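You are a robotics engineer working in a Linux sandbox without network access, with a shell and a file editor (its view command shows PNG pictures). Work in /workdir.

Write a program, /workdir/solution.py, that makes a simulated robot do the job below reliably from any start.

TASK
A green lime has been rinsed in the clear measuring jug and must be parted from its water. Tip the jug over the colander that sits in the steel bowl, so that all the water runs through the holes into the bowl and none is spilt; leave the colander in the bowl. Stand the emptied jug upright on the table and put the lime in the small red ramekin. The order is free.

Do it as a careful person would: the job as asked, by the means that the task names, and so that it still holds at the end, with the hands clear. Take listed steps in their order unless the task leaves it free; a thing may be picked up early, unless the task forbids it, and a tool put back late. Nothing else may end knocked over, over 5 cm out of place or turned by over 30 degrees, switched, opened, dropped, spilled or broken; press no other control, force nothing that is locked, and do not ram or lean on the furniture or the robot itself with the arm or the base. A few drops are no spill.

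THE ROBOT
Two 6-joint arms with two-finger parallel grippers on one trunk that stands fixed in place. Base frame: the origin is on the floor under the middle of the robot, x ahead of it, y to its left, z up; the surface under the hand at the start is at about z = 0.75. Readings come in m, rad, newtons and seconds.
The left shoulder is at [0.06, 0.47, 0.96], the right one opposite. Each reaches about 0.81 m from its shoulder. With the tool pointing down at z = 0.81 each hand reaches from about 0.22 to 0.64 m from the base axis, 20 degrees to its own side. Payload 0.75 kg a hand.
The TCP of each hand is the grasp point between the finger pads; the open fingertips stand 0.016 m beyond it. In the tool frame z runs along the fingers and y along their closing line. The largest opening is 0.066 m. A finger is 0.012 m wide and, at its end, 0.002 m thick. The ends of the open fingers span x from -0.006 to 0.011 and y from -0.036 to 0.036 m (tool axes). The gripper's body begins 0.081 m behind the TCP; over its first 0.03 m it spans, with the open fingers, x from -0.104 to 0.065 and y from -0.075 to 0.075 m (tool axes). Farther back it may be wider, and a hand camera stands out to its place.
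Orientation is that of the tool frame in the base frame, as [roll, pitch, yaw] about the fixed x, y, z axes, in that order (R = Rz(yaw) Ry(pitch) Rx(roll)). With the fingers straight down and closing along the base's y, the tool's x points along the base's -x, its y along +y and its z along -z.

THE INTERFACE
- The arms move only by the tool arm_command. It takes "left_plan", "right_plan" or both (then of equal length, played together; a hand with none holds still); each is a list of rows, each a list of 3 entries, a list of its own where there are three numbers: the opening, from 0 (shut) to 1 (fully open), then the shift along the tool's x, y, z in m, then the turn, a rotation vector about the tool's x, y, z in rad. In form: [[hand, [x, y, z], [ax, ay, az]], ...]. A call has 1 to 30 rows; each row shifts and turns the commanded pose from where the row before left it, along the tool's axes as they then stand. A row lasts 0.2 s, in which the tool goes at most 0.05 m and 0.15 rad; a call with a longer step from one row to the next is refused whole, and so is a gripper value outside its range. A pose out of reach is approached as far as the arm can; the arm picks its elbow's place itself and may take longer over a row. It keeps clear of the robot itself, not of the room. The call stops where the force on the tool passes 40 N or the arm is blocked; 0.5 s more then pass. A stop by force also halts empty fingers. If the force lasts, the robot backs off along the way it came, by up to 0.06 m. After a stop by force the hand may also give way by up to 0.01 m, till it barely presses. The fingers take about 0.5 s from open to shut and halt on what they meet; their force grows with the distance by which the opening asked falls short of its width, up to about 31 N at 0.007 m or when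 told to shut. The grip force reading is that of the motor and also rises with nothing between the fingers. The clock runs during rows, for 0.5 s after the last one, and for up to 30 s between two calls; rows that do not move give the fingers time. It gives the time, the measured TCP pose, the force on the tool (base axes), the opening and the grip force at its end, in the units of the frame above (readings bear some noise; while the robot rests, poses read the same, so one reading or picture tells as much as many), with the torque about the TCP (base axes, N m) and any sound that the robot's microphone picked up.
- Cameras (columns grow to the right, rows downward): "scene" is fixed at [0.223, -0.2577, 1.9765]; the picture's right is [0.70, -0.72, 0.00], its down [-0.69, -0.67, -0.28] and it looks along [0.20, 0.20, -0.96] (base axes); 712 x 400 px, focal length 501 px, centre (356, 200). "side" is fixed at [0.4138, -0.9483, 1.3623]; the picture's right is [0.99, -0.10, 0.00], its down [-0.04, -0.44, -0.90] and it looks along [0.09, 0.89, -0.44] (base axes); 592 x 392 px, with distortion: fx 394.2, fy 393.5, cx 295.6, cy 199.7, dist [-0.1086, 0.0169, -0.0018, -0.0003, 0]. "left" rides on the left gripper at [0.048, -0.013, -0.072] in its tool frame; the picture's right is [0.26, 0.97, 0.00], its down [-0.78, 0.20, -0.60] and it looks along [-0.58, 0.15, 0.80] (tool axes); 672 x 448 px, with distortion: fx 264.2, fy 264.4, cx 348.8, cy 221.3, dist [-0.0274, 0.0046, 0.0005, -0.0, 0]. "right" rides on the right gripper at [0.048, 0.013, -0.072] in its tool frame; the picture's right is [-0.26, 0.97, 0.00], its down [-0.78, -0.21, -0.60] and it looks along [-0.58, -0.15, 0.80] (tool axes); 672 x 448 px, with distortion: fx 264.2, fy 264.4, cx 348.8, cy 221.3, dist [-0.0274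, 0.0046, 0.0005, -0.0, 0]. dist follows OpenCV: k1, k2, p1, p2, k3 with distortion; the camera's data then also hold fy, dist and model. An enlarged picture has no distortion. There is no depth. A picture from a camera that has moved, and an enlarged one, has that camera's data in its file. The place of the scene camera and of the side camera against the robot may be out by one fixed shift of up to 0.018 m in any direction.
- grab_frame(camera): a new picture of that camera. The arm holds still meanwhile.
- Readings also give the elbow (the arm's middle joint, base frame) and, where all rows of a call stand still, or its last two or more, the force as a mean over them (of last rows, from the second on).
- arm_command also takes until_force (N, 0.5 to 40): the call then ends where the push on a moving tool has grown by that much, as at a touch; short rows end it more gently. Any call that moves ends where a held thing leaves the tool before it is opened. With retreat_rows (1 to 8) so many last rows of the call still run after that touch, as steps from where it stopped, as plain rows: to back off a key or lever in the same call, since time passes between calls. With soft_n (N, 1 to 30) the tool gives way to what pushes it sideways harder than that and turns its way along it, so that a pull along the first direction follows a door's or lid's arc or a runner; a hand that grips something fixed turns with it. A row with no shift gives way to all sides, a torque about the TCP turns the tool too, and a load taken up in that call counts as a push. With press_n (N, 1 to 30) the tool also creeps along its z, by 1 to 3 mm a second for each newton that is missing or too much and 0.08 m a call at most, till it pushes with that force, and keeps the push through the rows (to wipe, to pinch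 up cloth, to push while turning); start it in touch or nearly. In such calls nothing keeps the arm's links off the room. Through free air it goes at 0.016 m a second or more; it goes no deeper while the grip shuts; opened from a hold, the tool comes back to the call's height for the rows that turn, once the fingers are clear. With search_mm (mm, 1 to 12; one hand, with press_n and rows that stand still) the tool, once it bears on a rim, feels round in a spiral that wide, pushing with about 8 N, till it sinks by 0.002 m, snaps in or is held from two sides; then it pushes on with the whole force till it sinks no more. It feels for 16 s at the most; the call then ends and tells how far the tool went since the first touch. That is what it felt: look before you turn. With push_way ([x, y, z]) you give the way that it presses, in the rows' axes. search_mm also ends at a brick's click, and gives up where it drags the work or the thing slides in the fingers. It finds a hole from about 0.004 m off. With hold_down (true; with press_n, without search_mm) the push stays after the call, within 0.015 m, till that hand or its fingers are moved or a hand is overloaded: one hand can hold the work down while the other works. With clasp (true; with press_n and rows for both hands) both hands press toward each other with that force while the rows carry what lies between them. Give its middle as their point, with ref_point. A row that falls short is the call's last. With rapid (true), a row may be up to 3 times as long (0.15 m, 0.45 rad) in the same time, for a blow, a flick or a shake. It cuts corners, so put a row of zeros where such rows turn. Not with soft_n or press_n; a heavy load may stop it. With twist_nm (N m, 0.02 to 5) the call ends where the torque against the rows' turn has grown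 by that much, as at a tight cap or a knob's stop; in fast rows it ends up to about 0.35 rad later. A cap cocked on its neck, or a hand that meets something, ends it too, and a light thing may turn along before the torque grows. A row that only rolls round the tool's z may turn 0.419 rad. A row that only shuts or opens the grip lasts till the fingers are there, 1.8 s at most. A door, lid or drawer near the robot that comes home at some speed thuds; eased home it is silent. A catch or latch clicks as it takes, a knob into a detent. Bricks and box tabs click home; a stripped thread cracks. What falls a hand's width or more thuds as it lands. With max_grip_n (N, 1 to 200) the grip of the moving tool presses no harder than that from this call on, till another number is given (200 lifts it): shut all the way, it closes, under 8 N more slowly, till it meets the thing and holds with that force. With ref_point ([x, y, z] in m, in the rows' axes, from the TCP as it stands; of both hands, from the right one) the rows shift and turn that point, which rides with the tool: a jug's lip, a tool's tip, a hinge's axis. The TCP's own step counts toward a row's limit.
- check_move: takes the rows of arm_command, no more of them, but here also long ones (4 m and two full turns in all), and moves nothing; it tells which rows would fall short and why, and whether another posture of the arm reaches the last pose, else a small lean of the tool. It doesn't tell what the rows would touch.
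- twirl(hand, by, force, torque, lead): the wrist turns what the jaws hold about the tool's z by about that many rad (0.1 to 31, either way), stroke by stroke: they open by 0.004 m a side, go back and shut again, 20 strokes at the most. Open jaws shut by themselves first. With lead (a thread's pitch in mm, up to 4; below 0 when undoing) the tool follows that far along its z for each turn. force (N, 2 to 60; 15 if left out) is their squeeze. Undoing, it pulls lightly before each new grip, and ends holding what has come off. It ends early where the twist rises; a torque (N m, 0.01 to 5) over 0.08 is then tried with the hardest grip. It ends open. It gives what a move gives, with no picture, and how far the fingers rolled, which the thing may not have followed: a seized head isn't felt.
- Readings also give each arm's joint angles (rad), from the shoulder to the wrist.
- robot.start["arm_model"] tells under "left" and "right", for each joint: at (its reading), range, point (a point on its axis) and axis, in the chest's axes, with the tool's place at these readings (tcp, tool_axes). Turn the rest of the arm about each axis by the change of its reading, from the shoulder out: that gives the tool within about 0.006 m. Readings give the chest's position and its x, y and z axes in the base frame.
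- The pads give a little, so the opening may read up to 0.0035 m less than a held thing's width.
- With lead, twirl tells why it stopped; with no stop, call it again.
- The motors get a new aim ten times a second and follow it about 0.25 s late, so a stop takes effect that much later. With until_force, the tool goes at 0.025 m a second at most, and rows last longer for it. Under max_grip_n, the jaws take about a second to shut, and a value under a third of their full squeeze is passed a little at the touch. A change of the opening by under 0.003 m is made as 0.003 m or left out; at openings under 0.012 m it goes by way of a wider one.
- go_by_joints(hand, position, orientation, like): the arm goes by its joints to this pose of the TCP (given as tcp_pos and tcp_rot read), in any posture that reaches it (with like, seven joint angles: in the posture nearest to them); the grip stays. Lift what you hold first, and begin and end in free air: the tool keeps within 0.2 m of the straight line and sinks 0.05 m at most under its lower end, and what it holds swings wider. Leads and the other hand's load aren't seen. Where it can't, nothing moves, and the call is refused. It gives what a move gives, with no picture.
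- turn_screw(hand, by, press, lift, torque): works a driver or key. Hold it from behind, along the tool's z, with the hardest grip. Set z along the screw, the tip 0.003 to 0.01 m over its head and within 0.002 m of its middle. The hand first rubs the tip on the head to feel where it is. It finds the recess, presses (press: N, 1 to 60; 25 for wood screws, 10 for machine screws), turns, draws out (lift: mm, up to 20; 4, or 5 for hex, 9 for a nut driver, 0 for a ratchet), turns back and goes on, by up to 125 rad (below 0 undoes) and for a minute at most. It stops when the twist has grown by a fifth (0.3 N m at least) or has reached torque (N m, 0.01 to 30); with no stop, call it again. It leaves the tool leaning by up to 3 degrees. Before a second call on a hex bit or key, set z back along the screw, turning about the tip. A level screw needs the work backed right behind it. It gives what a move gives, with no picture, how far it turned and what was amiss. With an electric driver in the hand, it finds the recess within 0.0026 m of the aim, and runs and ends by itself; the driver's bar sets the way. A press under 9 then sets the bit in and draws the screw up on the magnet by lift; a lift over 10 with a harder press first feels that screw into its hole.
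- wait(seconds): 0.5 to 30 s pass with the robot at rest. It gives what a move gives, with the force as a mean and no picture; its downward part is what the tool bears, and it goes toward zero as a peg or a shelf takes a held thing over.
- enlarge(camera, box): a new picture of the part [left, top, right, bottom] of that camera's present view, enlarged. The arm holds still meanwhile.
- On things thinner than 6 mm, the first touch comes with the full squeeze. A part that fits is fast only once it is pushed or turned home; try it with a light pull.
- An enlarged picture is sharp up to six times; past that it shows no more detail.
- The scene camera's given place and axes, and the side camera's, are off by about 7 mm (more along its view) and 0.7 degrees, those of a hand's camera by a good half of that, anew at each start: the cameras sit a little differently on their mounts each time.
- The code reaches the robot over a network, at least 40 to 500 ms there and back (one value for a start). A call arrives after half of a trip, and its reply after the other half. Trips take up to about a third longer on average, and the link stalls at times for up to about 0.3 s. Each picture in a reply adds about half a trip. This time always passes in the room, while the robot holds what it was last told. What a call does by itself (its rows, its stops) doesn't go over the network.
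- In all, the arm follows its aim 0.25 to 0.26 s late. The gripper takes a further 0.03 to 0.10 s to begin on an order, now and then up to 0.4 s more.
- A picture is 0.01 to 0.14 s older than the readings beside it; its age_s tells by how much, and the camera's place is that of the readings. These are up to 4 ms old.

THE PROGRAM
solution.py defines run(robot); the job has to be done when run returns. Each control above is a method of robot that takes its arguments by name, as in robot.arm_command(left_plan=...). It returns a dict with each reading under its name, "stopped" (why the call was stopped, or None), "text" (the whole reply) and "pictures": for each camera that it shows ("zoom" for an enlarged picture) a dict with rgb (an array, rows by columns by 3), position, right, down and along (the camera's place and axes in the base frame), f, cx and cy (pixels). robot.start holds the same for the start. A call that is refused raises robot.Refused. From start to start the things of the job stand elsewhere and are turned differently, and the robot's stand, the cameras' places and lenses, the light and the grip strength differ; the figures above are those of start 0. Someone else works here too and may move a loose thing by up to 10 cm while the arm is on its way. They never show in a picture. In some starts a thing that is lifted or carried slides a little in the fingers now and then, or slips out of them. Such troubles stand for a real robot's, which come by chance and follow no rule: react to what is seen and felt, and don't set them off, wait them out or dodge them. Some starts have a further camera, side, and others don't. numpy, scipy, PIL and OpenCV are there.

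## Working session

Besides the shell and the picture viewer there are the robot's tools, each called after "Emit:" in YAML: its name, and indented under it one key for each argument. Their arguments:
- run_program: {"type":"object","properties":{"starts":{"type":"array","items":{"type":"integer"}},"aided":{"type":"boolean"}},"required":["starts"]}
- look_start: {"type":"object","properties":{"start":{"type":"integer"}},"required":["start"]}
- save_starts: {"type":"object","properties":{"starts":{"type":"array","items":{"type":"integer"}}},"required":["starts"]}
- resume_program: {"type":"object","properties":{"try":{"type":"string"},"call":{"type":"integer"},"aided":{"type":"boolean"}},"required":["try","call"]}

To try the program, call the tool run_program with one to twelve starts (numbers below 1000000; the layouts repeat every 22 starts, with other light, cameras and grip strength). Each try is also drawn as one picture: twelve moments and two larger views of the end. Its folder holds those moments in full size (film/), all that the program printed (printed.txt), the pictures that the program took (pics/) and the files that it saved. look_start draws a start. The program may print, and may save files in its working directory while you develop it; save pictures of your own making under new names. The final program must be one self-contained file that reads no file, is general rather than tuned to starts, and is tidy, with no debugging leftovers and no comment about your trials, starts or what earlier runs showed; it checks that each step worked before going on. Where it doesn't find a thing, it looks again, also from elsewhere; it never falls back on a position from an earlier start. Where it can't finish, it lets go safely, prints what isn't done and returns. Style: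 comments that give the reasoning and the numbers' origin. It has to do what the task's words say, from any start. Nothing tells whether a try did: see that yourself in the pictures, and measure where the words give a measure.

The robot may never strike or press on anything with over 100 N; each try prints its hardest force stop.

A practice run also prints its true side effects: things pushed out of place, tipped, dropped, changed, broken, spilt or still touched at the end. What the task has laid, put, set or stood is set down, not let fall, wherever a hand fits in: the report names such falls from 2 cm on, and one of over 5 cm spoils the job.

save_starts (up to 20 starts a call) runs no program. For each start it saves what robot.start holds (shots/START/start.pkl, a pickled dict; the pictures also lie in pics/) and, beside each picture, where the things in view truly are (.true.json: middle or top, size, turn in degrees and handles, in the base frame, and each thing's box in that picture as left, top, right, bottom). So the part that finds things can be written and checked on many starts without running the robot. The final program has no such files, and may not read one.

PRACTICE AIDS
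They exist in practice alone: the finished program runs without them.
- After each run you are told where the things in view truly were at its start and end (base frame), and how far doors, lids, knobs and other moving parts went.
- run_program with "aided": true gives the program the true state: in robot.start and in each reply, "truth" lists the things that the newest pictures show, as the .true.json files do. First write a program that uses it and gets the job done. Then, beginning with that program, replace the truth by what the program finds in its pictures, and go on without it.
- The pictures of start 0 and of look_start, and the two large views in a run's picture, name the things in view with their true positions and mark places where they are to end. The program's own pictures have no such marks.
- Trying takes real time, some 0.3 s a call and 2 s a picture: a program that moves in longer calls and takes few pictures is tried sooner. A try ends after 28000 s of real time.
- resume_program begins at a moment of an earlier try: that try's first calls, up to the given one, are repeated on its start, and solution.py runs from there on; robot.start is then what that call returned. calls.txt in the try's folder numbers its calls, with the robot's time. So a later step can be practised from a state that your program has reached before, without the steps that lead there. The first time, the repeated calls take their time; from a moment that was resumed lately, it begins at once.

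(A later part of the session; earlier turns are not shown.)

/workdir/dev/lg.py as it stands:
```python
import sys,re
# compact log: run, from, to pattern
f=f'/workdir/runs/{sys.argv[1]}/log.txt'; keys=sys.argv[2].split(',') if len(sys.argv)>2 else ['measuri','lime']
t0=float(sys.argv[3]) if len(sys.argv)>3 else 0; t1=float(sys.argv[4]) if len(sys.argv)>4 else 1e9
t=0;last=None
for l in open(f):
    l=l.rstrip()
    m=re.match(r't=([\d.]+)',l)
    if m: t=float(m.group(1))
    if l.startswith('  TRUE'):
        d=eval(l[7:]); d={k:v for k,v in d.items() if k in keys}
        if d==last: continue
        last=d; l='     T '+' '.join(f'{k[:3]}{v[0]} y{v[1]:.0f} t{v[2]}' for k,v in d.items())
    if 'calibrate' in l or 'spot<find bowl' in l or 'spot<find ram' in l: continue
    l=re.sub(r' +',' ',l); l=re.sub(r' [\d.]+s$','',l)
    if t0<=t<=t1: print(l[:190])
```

View /tmp/close.png

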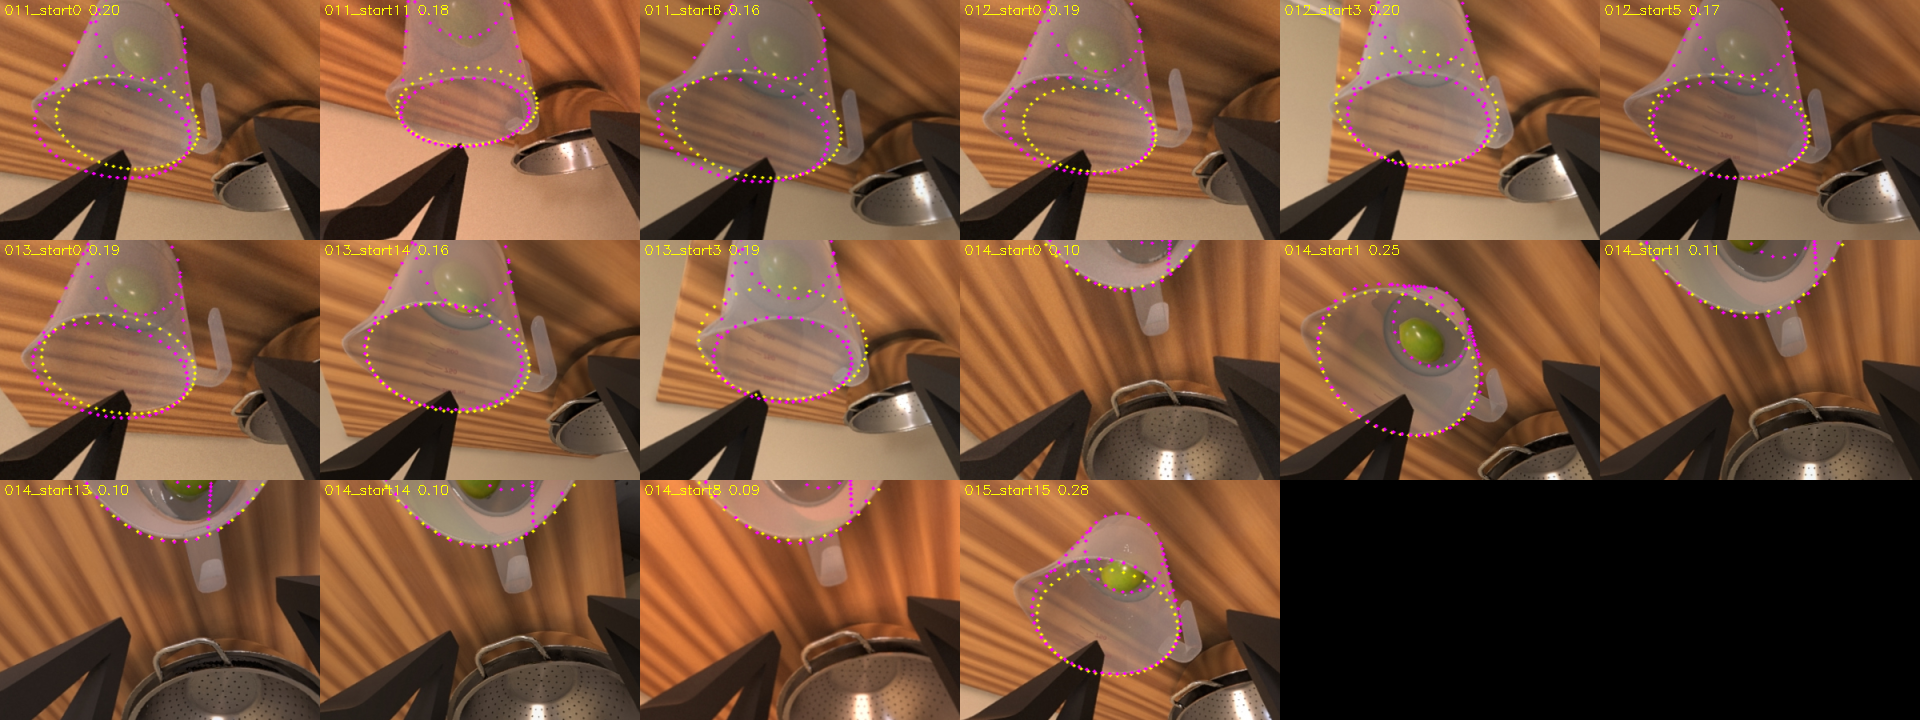

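```bash
cd /workdir; python dev/lg.py 012_start12 lime 85 135 | cut -c1-170 | head -70; grep -c STOPPED runs/01[12]_start*/log.txt | tr '\n' ' '
```

```text
t=86.4 r stand_jug<drain p=[ 0.3489 -0.3018 0.9615] e=[-3.2 -1.8 -1.5] [-0.4 0.9 -0.7] sag=[ 2. -1. 1.] D=0.310 F=12 w=0.0657
t=89.7 r park<clear p=[ 0.2913 -0.5207 1.1204] e=[-1.3 0.7 -0.4] [-0.7 0.7 0. ] sag=[ 1. -0. 0.] D=0.430 F=9 w=0.0657
 FIT v20 spot<find rim_outline [ 0.404 -0.357 0.895] score 0.50 err [ 14. -16. 0.]
 FIT v21 spot<find rim_outline [ 0.404 -0.357 0.895] score 0.62 err [ 14. -16. 0.]
 FIT v17 lime_near<lime_in_colander lime_outline [ 0.4385 -0.081 0.807 ] score 0.63 err [10. -7. 0.]
 FIT v25 lime_near<serve lime_outline [0.4175 0.3545 0.78 ] score 0.13 err [-11. 428. -27.]
 FIT v23 lime_near<lime_in_colander lime_outline [ 0.4385 -0.081 0.807 ] score 0.63 err [10. -7. 0.]
 FIT v23 take_lime<serve lime_outline [ 0.4405 -0.08 0.807 1. ] score 0.48 err [12. -6. 0.]
t=103.6 l look_down<take_lime p=[ 0.3381 -0.0093 0.9882] e=[-2.7 0.5 0.4] [-1.5 0. 0.2] sag=[ 0. -1. 2.] D=0.530 F=21 w=0.066
 FIT v26 take_lime<serve lime_outline [ 0.421 -0.076 0.807] score 0.57 err [-8. -2. 0.]
 PLAN body 0.018 fingers 0.007 D 0.589 lean 21 roll 51 pref 0.008
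t=107.8 l take_lime<serve p=[ 0.3991 -0.0687 0.9496] e=[-0.3 1.8 2.1] [ 0. 0.3 -0.5] sag=[-0. 1. 4.] D=0.596 F=36 w=0.066
t=109.5 l take_lime<serve p=[ 0.4088 -0.0705 0.8899] e=[ 1. -1.8 1.8] [-0.5 -0.4 0. ] sag=[ 1. -1. 5.] D=0.591 F=6 w=0.066
 FIT v27 look_closely<take_lime lime_outline [ 0.4277 -0.0737 0.8085 1. ] score 0.43 err [-1. 0. 2.]
 PLAN body 0.018 fingers 0.007 D 0.591 lean 21 roll 51 pref 0.008
t=112.1 l take_lime<serve p=[ 0.4195 -0.0706 0.8569] e=[ 1.7 -0.4 1.3] [-0. -0.2 0.2] sag=[ 2. -1. 6.] D=0.591 F=7 w=0.066
 FIT v28 look_closely<take_lime lime_outline [ 0.4277 -0.0722 0.8093 1. ] score 0.43 err [-1. 2. 2.]
t=114.3 l take_lime<serve p=[ 0.4235 -0.0701 0.8384] e=[0.5 0.2 0.5] [-0. -0.3 0.2] sag=[ 3. -1. 6.] D=0.589 F=6 w=0.066
t=115.9 l take_lime<serve p=[ 0.4278 -0.0717 0.8162] e=[-0.4 1.2 -2.3] [ 0. 0.2 -0. ] sag=[ 3. -1. 6.] D=0.590 F=34 w=0.066
 T lim[0.431, -0.075, 0.807] y70 t31
 GRIP left 0.0 0.0453 12.8
 T lim[0.409, -0.065, 0.943] y70 t32
t=120.8 l take_lime<serve p=[ 0.4065 -0.0622 0.9529] e=[-3.5 1.2 7.1] [-0.3 -0.1 0.1] sag=[-0. 0. 12.] D=0.596 F=9 w=0.0453
 PLAN body 0.115 fingers 0.029 D 0.360 lean 0 roll -0 pref 0.000
 T lim[0.412, -0.06, 0.969] y71 t31
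 STOPPED stopped in row 3 (left hand): the force on the tool passed its limit at 40 N (the readings are from after the stop); the commanded pose is now the measured one
 T lim[0.416, -0.055, 0.974] y72 t31
 STOPPED stopped in row 3 (left hand): the force on the tool passed its limit at 40 N (the readings are from after the stop); the commanded pose is now the measured one
 T lim[0.424, -0.051, 0.99] y73 t30
 STOPPED stopped in row 3 (left hand): the force on the tool passed its limit at 40 N (the readings are from after the stop); the commanded pose is now the measured one
PRINT Setback: the left arm is blocked.
 T lim[0.425, 0.42, 1.115] y151 t40
 T lim[0.288, 0.52, 1.117] y-173 t42
runs/011_start0/log.txt:0 runs/011_start1/log.txt:0 runs/011_start10/log.txt:0 runs/011_start11/log.txt:0 runs/011_start2/log.txt:0 runs/011_start3/log.txt:0 runs/011_start4/log.txt:0 runs/011_start5/log.txt:0 runs/011_start6/log.txt:0 runs/011_start7/log.txt:0 runs/011_start8/log.txt:1 runs/011_start9/log.txt:0 runs/012_start0/log.txt:0 runs/012_start11/log.txt:0 runs/012_start12/log.txt:3 runs/012_start13/log.txt:1 runs/012_start14/log.txt:0 runs/012_start15/log.txt:0 runs/012_start16/log.txt:0 runs/012_start17/log.txt:0 runs/012_start3/log.txt:0 runs/012_start5/log.txt:0 runs/012_start7/log.txt:0 runs/012_start9/log.txt:0 
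```

```bash
cd /workdir && sed -n 1,520p dev/final.py
```

```text
"""Drain a lime through the colander, stand the jug back and put the lime in the ramekin.

The right hand pinches the jug's wall, tips water and lime into the colander and stands the jug
where it was. The left hand then carries the lime from the colander to the ramekin.

The overhead camera finds things to a few centimetres. The hand cameras then measure them against
the fingers, which cancels the error of the arms' own readings. A step that fails a check raises
Setback: the hands get clear, and the step begins again with a fresh look.

Lengths are in m and angles in rad. A pose is (position, rotation matrix) in the base frame.
"""
import copy
from collections import namedtuple

import cv2
import numpy as np
from scipy.spatial.transform import Rotation

X, Y, Z = np.eye(3)

# Measured on the things themselves: heights above the floor, and radii from each thing's axis.
# The place of a vessel is the middle of its rim.
TABLE = 0.75
JUG_TOP, JUG_RIM, JUG_FOOT, JUG_SPOUT, JUG_HANDLE = 0.895, 0.06, 0.05, 0.0715, 0.1015
BOWL_TOP, BOWL_RIM, COLANDER_TOP = 0.875, 0.13, 0.887
RAMEKIN_TOP, RAMEKIN_RIM, RAMEKIN_INSIDE = 0.796, 0.0428, 0.0375
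LIME_RADII = np.array([0.028, 0.0235, 0.0235])
LIME_ON_TABLE, LIME_IN_COLANDER = 0.776, 0.807  # its middle; jug and ramekin add only 2 to 4 mm
JUG_HEIGHT = JUG_TOP - TABLE

# Sections (radius, height) of what a hand has to keep off: the colander's inside, its handles
# and the table beyond; and the ramekin as a solid block.
BOWL_SECTION = np.array([[0, 0.782], [0.056, 0.782], [0.082, 0.807], [0.096, 0.826],
                         [0.105, 0.85], [0.109, COLANDER_TOP], [0.15, COLANDER_TOP],
                         [0.152, TABLE], [2, TABLE]]) - [0, BOWL_TOP]
RAMEKIN_SECTION = np.array([[0, RAMEKIN_TOP], [0.045, RAMEKIN_TOP], [0.046, TABLE],
                            [2, TABLE]]) - [0, RAMEKIN_TOP]

FULL_GAP = 0.066  # of the fingers
FREE_HEIGHT = 0.96  # here the fingertips, or a held lime, pass 3 cm over the jug and the colander
ROUNDS = 6  # of looking and acting, for each step


class Setback(Exception):
    """A step did not work out."""


# ---------------------------------------------------------------------------------- geometry

# The tool's axes when it points along the base's x and closes along its y.
LEVEL = np.array([[0, 0, 1], [0, 1, 0], [-1, 0, 0]])


def rotation(vector):
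    return Rotation.from_rotvec(vector).as_matrix()


def rotation_vector(matrix):
    return Rotation.from_matrix(matrix).as_rotvec()


def length(vector):
    return np.linalg.norm(vector, axis=-1)


def unit(vector):
    return vector / length(vector)[..., None]


def flat(vector):
    return vector[..., :3] * [1, 1, 0]


def heading(vector):
    return np.arctan2(vector[..., 1], vector[..., 0])


def aim(towards, pitch):
    """The tool's rotation when it points to this heading, by pitch below the level."""
    return Rotation.from_euler("ZY", [towards, pitch]).as_matrix() @ LEVEL


def circle(count):
    angles = np.arange(count) * 2 * np.pi / count
    return np.stack([np.cos(angles), np.sin(angles), np.zeros(count)], -1)


def lattice(*ticks):
    return np.stack(np.meshgrid(*ticks), -1).reshape(-1, len(ticks))


def yawed(vectors, yaws):
    """The vectors turned about z, once for each of the yaws."""
    cos, sin = np.cos(yaws)[:, None], np.sin(yaws)[:, None]
    x, y, z = np.moveaxis(vectors, -1, 0)
    return np.stack(np.broadcast_arrays(cos * x - sin * y, sin * x + cos * y, z), -1)


def between(start, end, step, turn):
    """Evenly spaced poses after start up to end, at most step and turn apart."""
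    shift, twist = end[0] - start[0], rotation_vector(start[1].T @ end[1])
    count = int(np.ceil(max(1, length(shift) / step, length(twist) / turn)))
    return [(start[0] + part * shift, start[1] @ rotation(part * twist))
            for part in np.arange(1, count + 1) / count]


def nearest(poses, pose):
    """The index of the most similar pose; a turn counts as the shift it makes 0.1 m out."""
    return int(np.argmin([length(p - pose[0]) + 0.1 * length(rotation_vector(R @ pose[1].T))
                          for p, R in poses]))


def clearance(points, place, section):
    """How far the points are from a round thing with this section; negative inside it."""
    spot = np.stack([length(flat(points - place)), points[..., 2] - place[2]], -1)
    distance = np.inf
    for a, b in zip(section, section[1:]):
        part = np.clip((spot - a) @ (b - a) / length(b - a) ** 2, 0, 1)
        distance = np.minimum(distance, length(spot - a - part[..., None] * (b - a)))
    return np.where(spot[..., 1] < np.interp(spot[..., 0], *section.T), -distance, distance)


def finger_points(gap, side):
    """The corners of one wedge-shaped finger, in the tool frame, from its tip to its root."""
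    return np.array([[0.003 + edge * (0.005 + 0.18 * back),
                      side * (gap / 2 + face * (0.002 + 0.45 * back)), 0.016 - back]
                     for back in (0, 0.026, 0.07) for edge in (-1, 1) for face in (0, 1)])


def hand_points(sign):
    """Points on the gripper's crossbar, camera, motor, neck and wrist, in the tool frame."""
    return np.vstack([lattice((-0.03, 0, 0.03), (-0.075, 0, 0.075), (-0.115, -0.098, -0.081)),
                      lattice((0.04, 0.066), (-sign * 0.003, -sign * 0.029), (-0.1, -0.07)),
                      lattice((-0.104, -0.06), (-0.022, 0.022), (-0.135, -0.095)),
                      lattice((-0.03, 0.03), (-0.028, 0.028), (-0.17, -0.13)),
                      0.04 * circle(8) - 0.2 * Z])


# ------------------------------------------------------------------------------------ seeing
# Things are found by their outlines. An outline function gives, for each of many places and for
# the camera's position: points on the edge, the outward direction there, a feature that is higher
# inside than outside, and the step in that feature that makes a clear edge.

def bowl_outline(places, eye):
    yield places[:, None] + BOWL_RIM * circle(60), circle(60), "grey", 0.3


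def ramekin_outline(places, eye):
    """The edge between the white inside and the red outside."""
    for feature, step in (("not red", 0.2), ("grey", 0.4)):
        yield places[:, None] + RAMEKIN_RIM * circle(32), circle(32), feature, step


def lime_outline(places, eye):
    """The silhouette of a ball, or of an ellipsoid if the places include its long axis' yaw."""
    has_yaw = places.shape[1] > 3
    yaws = places[:, 3] if has_yaw else np.zeros(len(places))
    radii = LIME_RADII if has_yaw else LIME_RADII.mean()
    sight = yawed((eye - places[:, :3])[:, None], -yaws) / radii
    far, sight = length(sight)[..., None], unit(sight)
    across = unit(np.cross(sight, Y + 0.5 * X))  # any direction that no camera looks along
    around = circle(42)[:, :1] * across + circle(42)[:, 1:2] * np.cross(sight, across)
    edge = (sight / far + np.sqrt(np.maximum(1 - far ** -2, 0)) * around) * radii
    edge, outward = places[:, None, :3] + yawed(edge, yaws), yawed(around, yaws)
    yield edge, outward, "green", 0.3
    yield edge[:, ::3], outward[:, ::3], "any", 0.5  # in the hand's shadow it has little colour


# Edges of the handle and the spout, as point and outward direction; the spout points along x.
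JUG_MARKS = np.array(
    [[-r, side * 0.01, -0.012, 0, side, 0] for r in (0.07, 0.078, 0.086, 0.094) for side in (-1, 1)]
    + 2 * [[-JUG_HANDLE, 0, -0.02, -1, 0, 0], [JUG_SPOUT, 0, 0, 1, 0, 0]]
    + [[0.063, side * 0.015, 0, 0.8, side * 0.6, 0] for side in (-1, 1)])


def seen_from_outside(places, eye):
    """Where round the jug the camera sees the outside of its wall, which flares by 0.069."""
    out = circle(48)
    return ((out - 0.069 * Z) * (eye - places[:, None, :3] - JUG_RIM * out)).sum(-1)[..., None] > 0


def rim_outline(places, eye):
    """Each layer of the jug's clear wall greys the table a little. Where the wall is seen from
    outside, the extra layer lies outside the rim's ellipse, not inside."""
    out = circle(48)
    yield (places[:, None, :3] + JUG_RIM * out,
           np.where(seen_from_outside(places, eye), -out, out), "grey", 0.2)


def jug_outline(places, eye):
    """Rim and foot, and handle and spout if the places include the spout's yaw."""
    yield from rim_outline(places, eye)
    middle = places[:, None, :3]
    yield (middle + JUG_FOOT * circle(24) - JUG_HEIGHT * Z,
           circle(24) * seen_from_outside(places, eye)[:, ::2], "grey", 0.2)
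    if places.shape[1] > 3:
        yaws = places[:, 3]
        yield middle + yawed(JUG_MARKS[:, :3], yaws), yawed(JUG_MARKS[:, 3:], yaws), "grey", 0.2


def full_jug_outline(places, eye):
    """The jug is faint from afar, so its water and the lime in it count as well."""
    yield from jug_outline(places, eye)
    level = places[:, None] + (LIME_ON_TABLE - JUG_TOP) * Z
    yield level + JUG_FOOT * circle(16), circle(16), "grey", 0.2
    yield level + LIME_RADII.mean() * circle(16), circle(16), "green", 0.2


def finger_outline(shifts, eye):
    """The edges of the open fingers that the hand's camera sees, in the tool frame."""
    for side in (-1, 1):
        back = np.linspace(0.002, 0.04, 7)[:, None]
        tip = np.array([0, side * FULL_GAP / 2, 0.016])
        ridge = tip + [0.0085, side * 0.002, 0] + back * [0.19, side * 0.45, -1]
        pad = np.vstack([tip - 0.002 * X + back * [-0.17, 0, -1],
                         tip + np.outer([0, 0.003, 0.0065], X)])
        yield shifts[:, None] + ridge, X, "dark", 0.6
        yield shifts[:, None] + pad, -side * Y, "dark", 0.6


class View:
    """One picture as a pinhole camera. Its features are ratios of colours, which shade and
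    exposure leave alone: steel, china and plastic are greyer than the table, the lime greener."""

    def __init__(self, picture):
        rgb, self.focal = picture["rgb"], picture["f"]
        self.middle = np.array([picture["cx"], picture["cy"]])
        self.eye = np.array(picture["position"], float)
        self.axes = np.array([picture[name] for name in ("right", "down", "along")], float)
        if picture.get("dist") is not None:
            lens = [[self.focal, 0, picture["cx"]], [0, picture["fy"], picture["cy"]], [0, 0, 1]]
            rgb = cv2.undistort(rgb, np.array(lens, float), np.array(picture["dist"], float))
        r, g, b = np.log(rgb.astype(np.float32) + 10).transpose(2, 0, 1)  # 10 calms the grain
        hue = g - 0.7 * r - 0.3 * b  # about 0 for the table and for all that is grey
        self.features = {"grey": b - r, "green": np.maximum(hue, 0), "not red": hue, "dark": -g,
                         "any": g}
        self.visible = np.ones(g.shape, np.float32)

    def placed(self, eye, axes):
        """The same picture with its camera at another place, or given in another frame."""
        view = copy.copy(self)
        view.eye, view.axes, view.visible = eye, axes, np.ones_like(self.visible)
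        return view

    def pixels(self, points):
        local = (points - self.eye) @ self.axes.T
        return self.middle + self.focal * local[..., :2] / np.maximum(local[..., 2:], 0.005)

    def hide(self, points):
        """Leave out what lies behind these points' hull, with a margin of 8 pixels."""
        hull = cv2.convexHull(self.pixels(points).astype(np.int32))
        cv2.fillConvexPoly(self.visible, hull, 0)
        cv2.polylines(self.visible, [hull], True, 0, 16)

    def scores(self, outline, places, width):
        """For each place, the share of the outline that shows an edge within this width."""
        distance = max((places[:, :3].mean(0) - self.eye) @ self.axes[2], 0.05)
        blur = max(0.5 * width * self.focal / distance, 0.7)
        images, scores = {}, []
        for batch in np.array_split(places, len(places) // 4000 + 1):
            votes = []
            for points, outward, feature, clear_step in outline(batch, self.eye):
                if feature not in images:
                    images[feature] = cv2.GaussianBlur(self.features[feature], (0, 0), blur)
                sides = [self.pixels(points + way * width * outward).astype(np.float32)
                         for way in (-1, 1)]
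                inner, outer = (cv2.remap(images[feature], uv, None, cv2.INTER_LINEAR)
                                for uv in sides)
                seen = np.minimum(*(cv2.remap(self.visible, uv, None, cv2.INTER_LINEAR)
                                    for uv in sides)) > 0.99
                step = abs(inner - outer) if feature == "any" else inner - outer
                votes.append(np.tanh(step / clear_step) * seen)
            scores.append(np.hstack(votes).mean(1))
        return np.concatenate(scores)

    def fit(self, outline, guess, reach, coarse, fine, avoid=(), lever=0.08):
        """The best place within reach of the guess, and its score, by ever finer grids.

        avoid lists (place, radius) to keep out of. A fourth coordinate is a yaw; lever is how
        far it moves the outline for each rad.
        """
        reach = np.array(reach, float)
        scale = np.array([1, 1, 1, lever, lever])[:len(reach)]

        def grid(span, step):
            counts = np.ceil(span * scale / step - 1e-6)
            return lattice(*(np.arange(-n, n + 1) for n in counts)) * step / scale

        step, places = coarse, guess + grid(reach, coarse)
        for place, radius in avoid:
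            places = places[length(flat(places) - flat(place)) > radius]
        scores = self.scores(outline, places, 1.2 * step)
        while step > fine:
            peaks = []
            for _ in range(6 if step == coarse else 3):  # a blurred picture may rank them wrongly
                peaks.append(places[np.argmax(scores)])
                scores[np.abs((places - peaks[-1]) * scale).max(1) < 2.5 * step] = -1
            around = grid((reach > 0) * step / scale, step / 2)
            step, places = step / 2, np.vstack([peak + around for peak in peaks])
            scores = self.scores(outline, places, 1.2 * step)
        return places[np.argmax(scores)], scores.max()


# How to search for each thing: the height of its place, the radius of a close look at it, the
# grid's step, and a score between what the thing itself and what its surroundings reach.
Thing = namedtuple("Thing", "name outline height radius step enough")
BOWL = Thing("bowl", bowl_outline, BOWL_TOP, 0.19, 0.012, 0.25)
RAMEKIN = Thing("ramekin", ramekin_outline, RAMEKIN_TOP, 0.12, 0.005, 0.35)
FULL_JUG = Thing("jug", full_jug_outline, JUG_TOP, 0.17, 0.008, 0.3)
EMPTY_JUG = Thing("upright jug", rim_outline, JUG_TOP, 0.17, 0.006, 0.33)
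LIME = Thing("lime", lime_outline, LIME_ON_TABLE, 0.12, 0.005, 0.36)
Sighting = namedtuple("Sighting", "place view")


def measure(view, name, outline, guess, reach, coarse, fine, enough):
    """The place of a thing that has to be there."""
    place, score = view.fit(outline, guess, reach, coarse, fine)
    if score < enough:
        raise Setback(f"the {name} is not where it was")
    return place


def lime_near(view, place, height, radius):
    """A sighting of the lime within this radius of a place, or None."""
    lime, score = view.fit(lime_outline, flat(place) + height * Z, [radius, radius, 0],
                           0.005, 0.0025)
    return Sighting(lime, view) if score > 0.3 and length(flat(lime - place)) < radius else None


# ------------------------------------------------------------------------------------ moving

class Arm:
    """One arm with its camera. It is given poses in the base frame and makes up for its sag."""

    UPPER, FORE, HAND = 0.3058, 0.3, 0.1997  # shoulder to elbow to wrist to TCP, by the arm model
    REACH = 0.596  # shoulder to wrist: a centimetre short of the straight arm
    LAG = np.radians([0, 0.95, 0.5, 0, 0, 0])  # friction stops shoulder and elbow this much short

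    def __init__(self, robot, side):
        self.robot, self.side, self.reading = robot, side, robot.start
        self.sign = 1 if side == "left" else -1
        self.shoulder = robot.start["chest position"] + np.array([0.06, self.sign * 0.47, 0])
        self.goal = self.sent = self.pose()
        self.sense = np.zeros(6)  # the way that each joint last moved
        self.sag = np.zeros(6)  # what has to be added to a command, as shift and turn
        self.gap = FULL_GAP
        self.least_width = 0  # while a thing is held: fingers closer than this have lost it
        self.parked = False
        view = View(robot.start["pictures"][side])
        self.mount = np.array([0.048, -self.sign * 0.013, -0.072])
        self.mount_axes = view.axes @ self.goal[1]
        self.mount_error, self.mount_score = np.zeros(3), 0.5
        self.calibrate(view)

    def pose(self):
        angles = self.reading[self.side + "_tcp_rot"]
        return (np.array(self.reading[self.side + "_tcp_pos"]),
                Rotation.from_euler("xyz", angles).as_matrix())

    def width(self):
        return self.reading[self.side + "_grip_width"]

    def holding(self):
        return self.least_width > 0

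    def error(self):
        """The shift and the turn from where the tool is to where it should be."""
        p, R = self.pose()
        return np.r_[self.goal[0] - p, rotation_vector(self.goal[1] @ R.T)]

    def wrist(self, p, R):
        """The wrist's place as seen from the shoulder."""
        return p - self.HAND * R[..., 2] - self.shoulder

    def pulled_in(self, p, R, reach):
        """The position, moved level towards the shoulder till the wrist is within this reach."""
        wrist = self.wrist(p, R)
        too_far = length(flat(wrist)) - np.sqrt(np.maximum(reach ** 2 - wrist[..., 2] ** 2, 0))
        return p - np.maximum(too_far, 0)[..., None] * unit(flat(wrist))

    def joints(self, p, R):
        """Waist, shoulder, elbow and the three wrist angles of a pose, with the elbow up."""
        wrist = self.wrist(p, R)
        far = np.minimum(length(wrist), self.UPPER + self.FORE - 1e-4)
        rise = np.arctan2(wrist[..., 2], length(flat(wrist)))
        uneven = self.UPPER ** 2 - self.FORE ** 2
        upper = rise + np.arccos((far ** 2 + uneven) / (2 * self.UPPER * far))
        fore = rise - np.arccos((far ** 2 - uneven) / (2 * self.FORE * far))
        forearm = Rotation.from_euler("ZY", np.stack([heading(wrist), -fore], -1)).as_matrix()
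        M = np.swapaxes(forearm, -1, -2) @ R @ LEVEL.T
        return np.stack([heading(wrist), -upper, upper - fore,
                         np.arctan2(M[..., 1, 0], -M[..., 2, 0]),
                         np.arccos(np.clip(M[..., 0, 0], -1, 1)),
                         np.arctan2(M[..., 0, 1], M[..., 0, 2])], -1)

    def pose_of(self, q):
        upper, fore = Rotation.from_euler("ZY", [[q[0], q[1]], [q[0], q[1] + q[2]]]).as_matrix()
        R = fore @ Rotation.from_euler("XYX", q[3:]).as_matrix() @ LEVEL
        elbow = self.shoulder + self.UPPER * upper[:, 0]
        return elbow + self.FORE * fore[:, 0] + self.HAND * R[:, 2], R

    def command(self, steps, **options):
        """Play rows of (shift, turn) and check that a held thing is still there."""
        rows = [[self.gap / FULL_GAP, shift.tolist(), twist.tolist()] for shift, twist in steps]
        self.parked = False
        try:
            self.reading = self.robot.arm_command(**{self.side + "_plan": rows}, **options)
        except self.robot.Refused as why:
            raise Setback(f"a move was refused ({why})")
        for shift, twist in steps:
            self.sent = self.sent[0] + self.sent[1] @ shift, self.sent[1] @ rotation(twist)
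        if self.reading["stopped"]:
            self.goal = self.sent = self.pose()
        if self.holding() and self.width() < self.least_width:
            self.goal, self.least_width = self.pose(), 0
            raise Setback(f"the {self.side} hand lost what it held")
        return not self.reading["stopped"]

    def send(self, poses):
        """Command the poses, leading each by the friction's lag and the sag. False if stopped."""
        before, sent, steps = self.joints(*self.goal), self.sent, []
        for pose in poses:
            q = self.joints(*pose)
            change, before = (q - before)[1:3], q
            moves = abs(change) > 0.002
            if moves.any():  # a resting joint goes with the other, or their frictions would fight
                self.sense[1:3] = np.sign(np.where(moves, change, change[::-1]))
            p, R = self.pose_of(q + self.sense * self.LAG)
            p, R = p + self.sag[:3], rotation(self.sag[3:]) @ R
            for p, R in between(sent, (self.pulled_in(p, R, 0.603), R), 0.048, 0.145):
                steps.append(((p - sent[0]) @ sent[1], rotation_vector(sent[1].T @ R)))
                sent = p, R
        return all(self.command(steps[k:k + 30]) for k in range(0, len(steps), 30))

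    def follow(self, way, step=0.03, turn=0.12, learn=True):
        """Go through the poses, by this step and turn a row; learn the sag from the last one."""
        poses = [self.goal]
        for pose in way:
            poses += between(poses[-1], pose, step, turn)
        poses = poses[1:] + poses[-1:]  # a row at rest lets the arm catch up
        # In a nearly straight arm, friction alone can read as 40 N: one stop proves no obstacle.
        for _ in range(3):
            if self.send(poses):
                break
            poses = poses[min(nearest(poses, self.goal) + 1, len(poses) - 1):]
        else:
            raise Setback(f"the {self.side} arm is blocked")
        self.goal = poses[-1]
        if learn:
            most = np.repeat([0.025, 0.08], 3)  # more than this is contact, not sag
            self.sag = np.clip(self.sag + 0.8 * self.error(), -most, most)

    def go(self, p, R, **pace):
        self.follow([(p, R)], **pace)

    def swing(self, p, R, step=0.045):
        """Go by the joints, which keeps the wrist from flipping on a long way."""
        knots = [self.joints(*self.goal), self.joints(p, R)]
        a, b = knots
        if a[2] < 1 and b[2] > a[2] + 0.02 and b[1] < a[1]:
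            # Drawing a nearly straight arm in turns shoulder and elbow against each other, and
            # their frictions add up to a force stop. So the shoulder lifts first.
            bent = a + (b - a) * min(1, (1.05 - a[2]) / (b[2] - a[2]))
            lifted = (a + bent) / 2
            lifted[1:3] = bent[1] - 0.03, a[2]
            knots = [a, lifted, bent, b]
        way = []
        for a, b in zip(knots, knots[1:]):
            count = int(np.abs(b - a).max() / 0.1) + 1
            way += [self.pose_of(q) for q in np.linspace(a, b, count + 1)[1:]]
        self.follow(way, step=step, turn=0.14)

    def above(self, p, R, height):
        """A position on the way up from a pose, square to the closing line and within reach."""
        up = Z - R[..., 1] * R[..., 2, 1, None]
        return self.pulled_in(p + height * up / up[..., 2:], R, self.REACH)

    def rise(self):
        p, R = self.goal
        if p[2] < FREE_HEIGHT - 0.001:
            heights = np.linspace(0, FREE_HEIGHT - p[2], 7)[1:]
            self.follow([(self.above(p, R, height), R) for height in heights])

    def park(self):
        """Wait beside the work, where the arm hides nothing from the overhead camera."""
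        if not self.parked:
            self.rise()
            if not self.holding():
                self.gap = FULL_GAP
            self.swing(np.array([0.29, self.sign * 0.52, 1.12]), aim(self.sign * 0.2, np.pi / 2))
            self.parked = True

    def open(self, gap):
        self.gap, self.least_width = min(gap, FULL_GAP), 0
        self.command(np.zeros((3, 2, 3)))

    def close(self, least_width, **options):
        self.gap = 0
        self.command(np.zeros((4, 2, 3)), **options)
        if self.width() < least_width:
            raise Setback(f"the {self.side} hand closed on nothing")
        self.least_width = least_width

    def calibrate(self, view):
        """The camera sits some millimetres off its given place; the open fingers show how far."""
        error, score = view.placed(self.mount, self.mount_axes).fit(
            finger_outline, np.zeros(3), [0.012] * 3, 0.002, 0.0005)
        if score > self.mount_score:
            self.mount_error, self.mount_score = error, score

    def look(self):
        """A new picture from the hand's camera, without the fingers and what they hold."""
        view = View(self.robot.grab_frame(camera=self.side)["pictures"][self.side])
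        if self.width() > FULL_GAP - 0.002:
            self.calibrate(view)
        p, R = self.pose()
        view.eye = view.eye - R @ self.mount_error
        for side in (-1, 1):
            view.hide(p + finger_points(self.width(), side) @ R.T)
        if self.holding():
```

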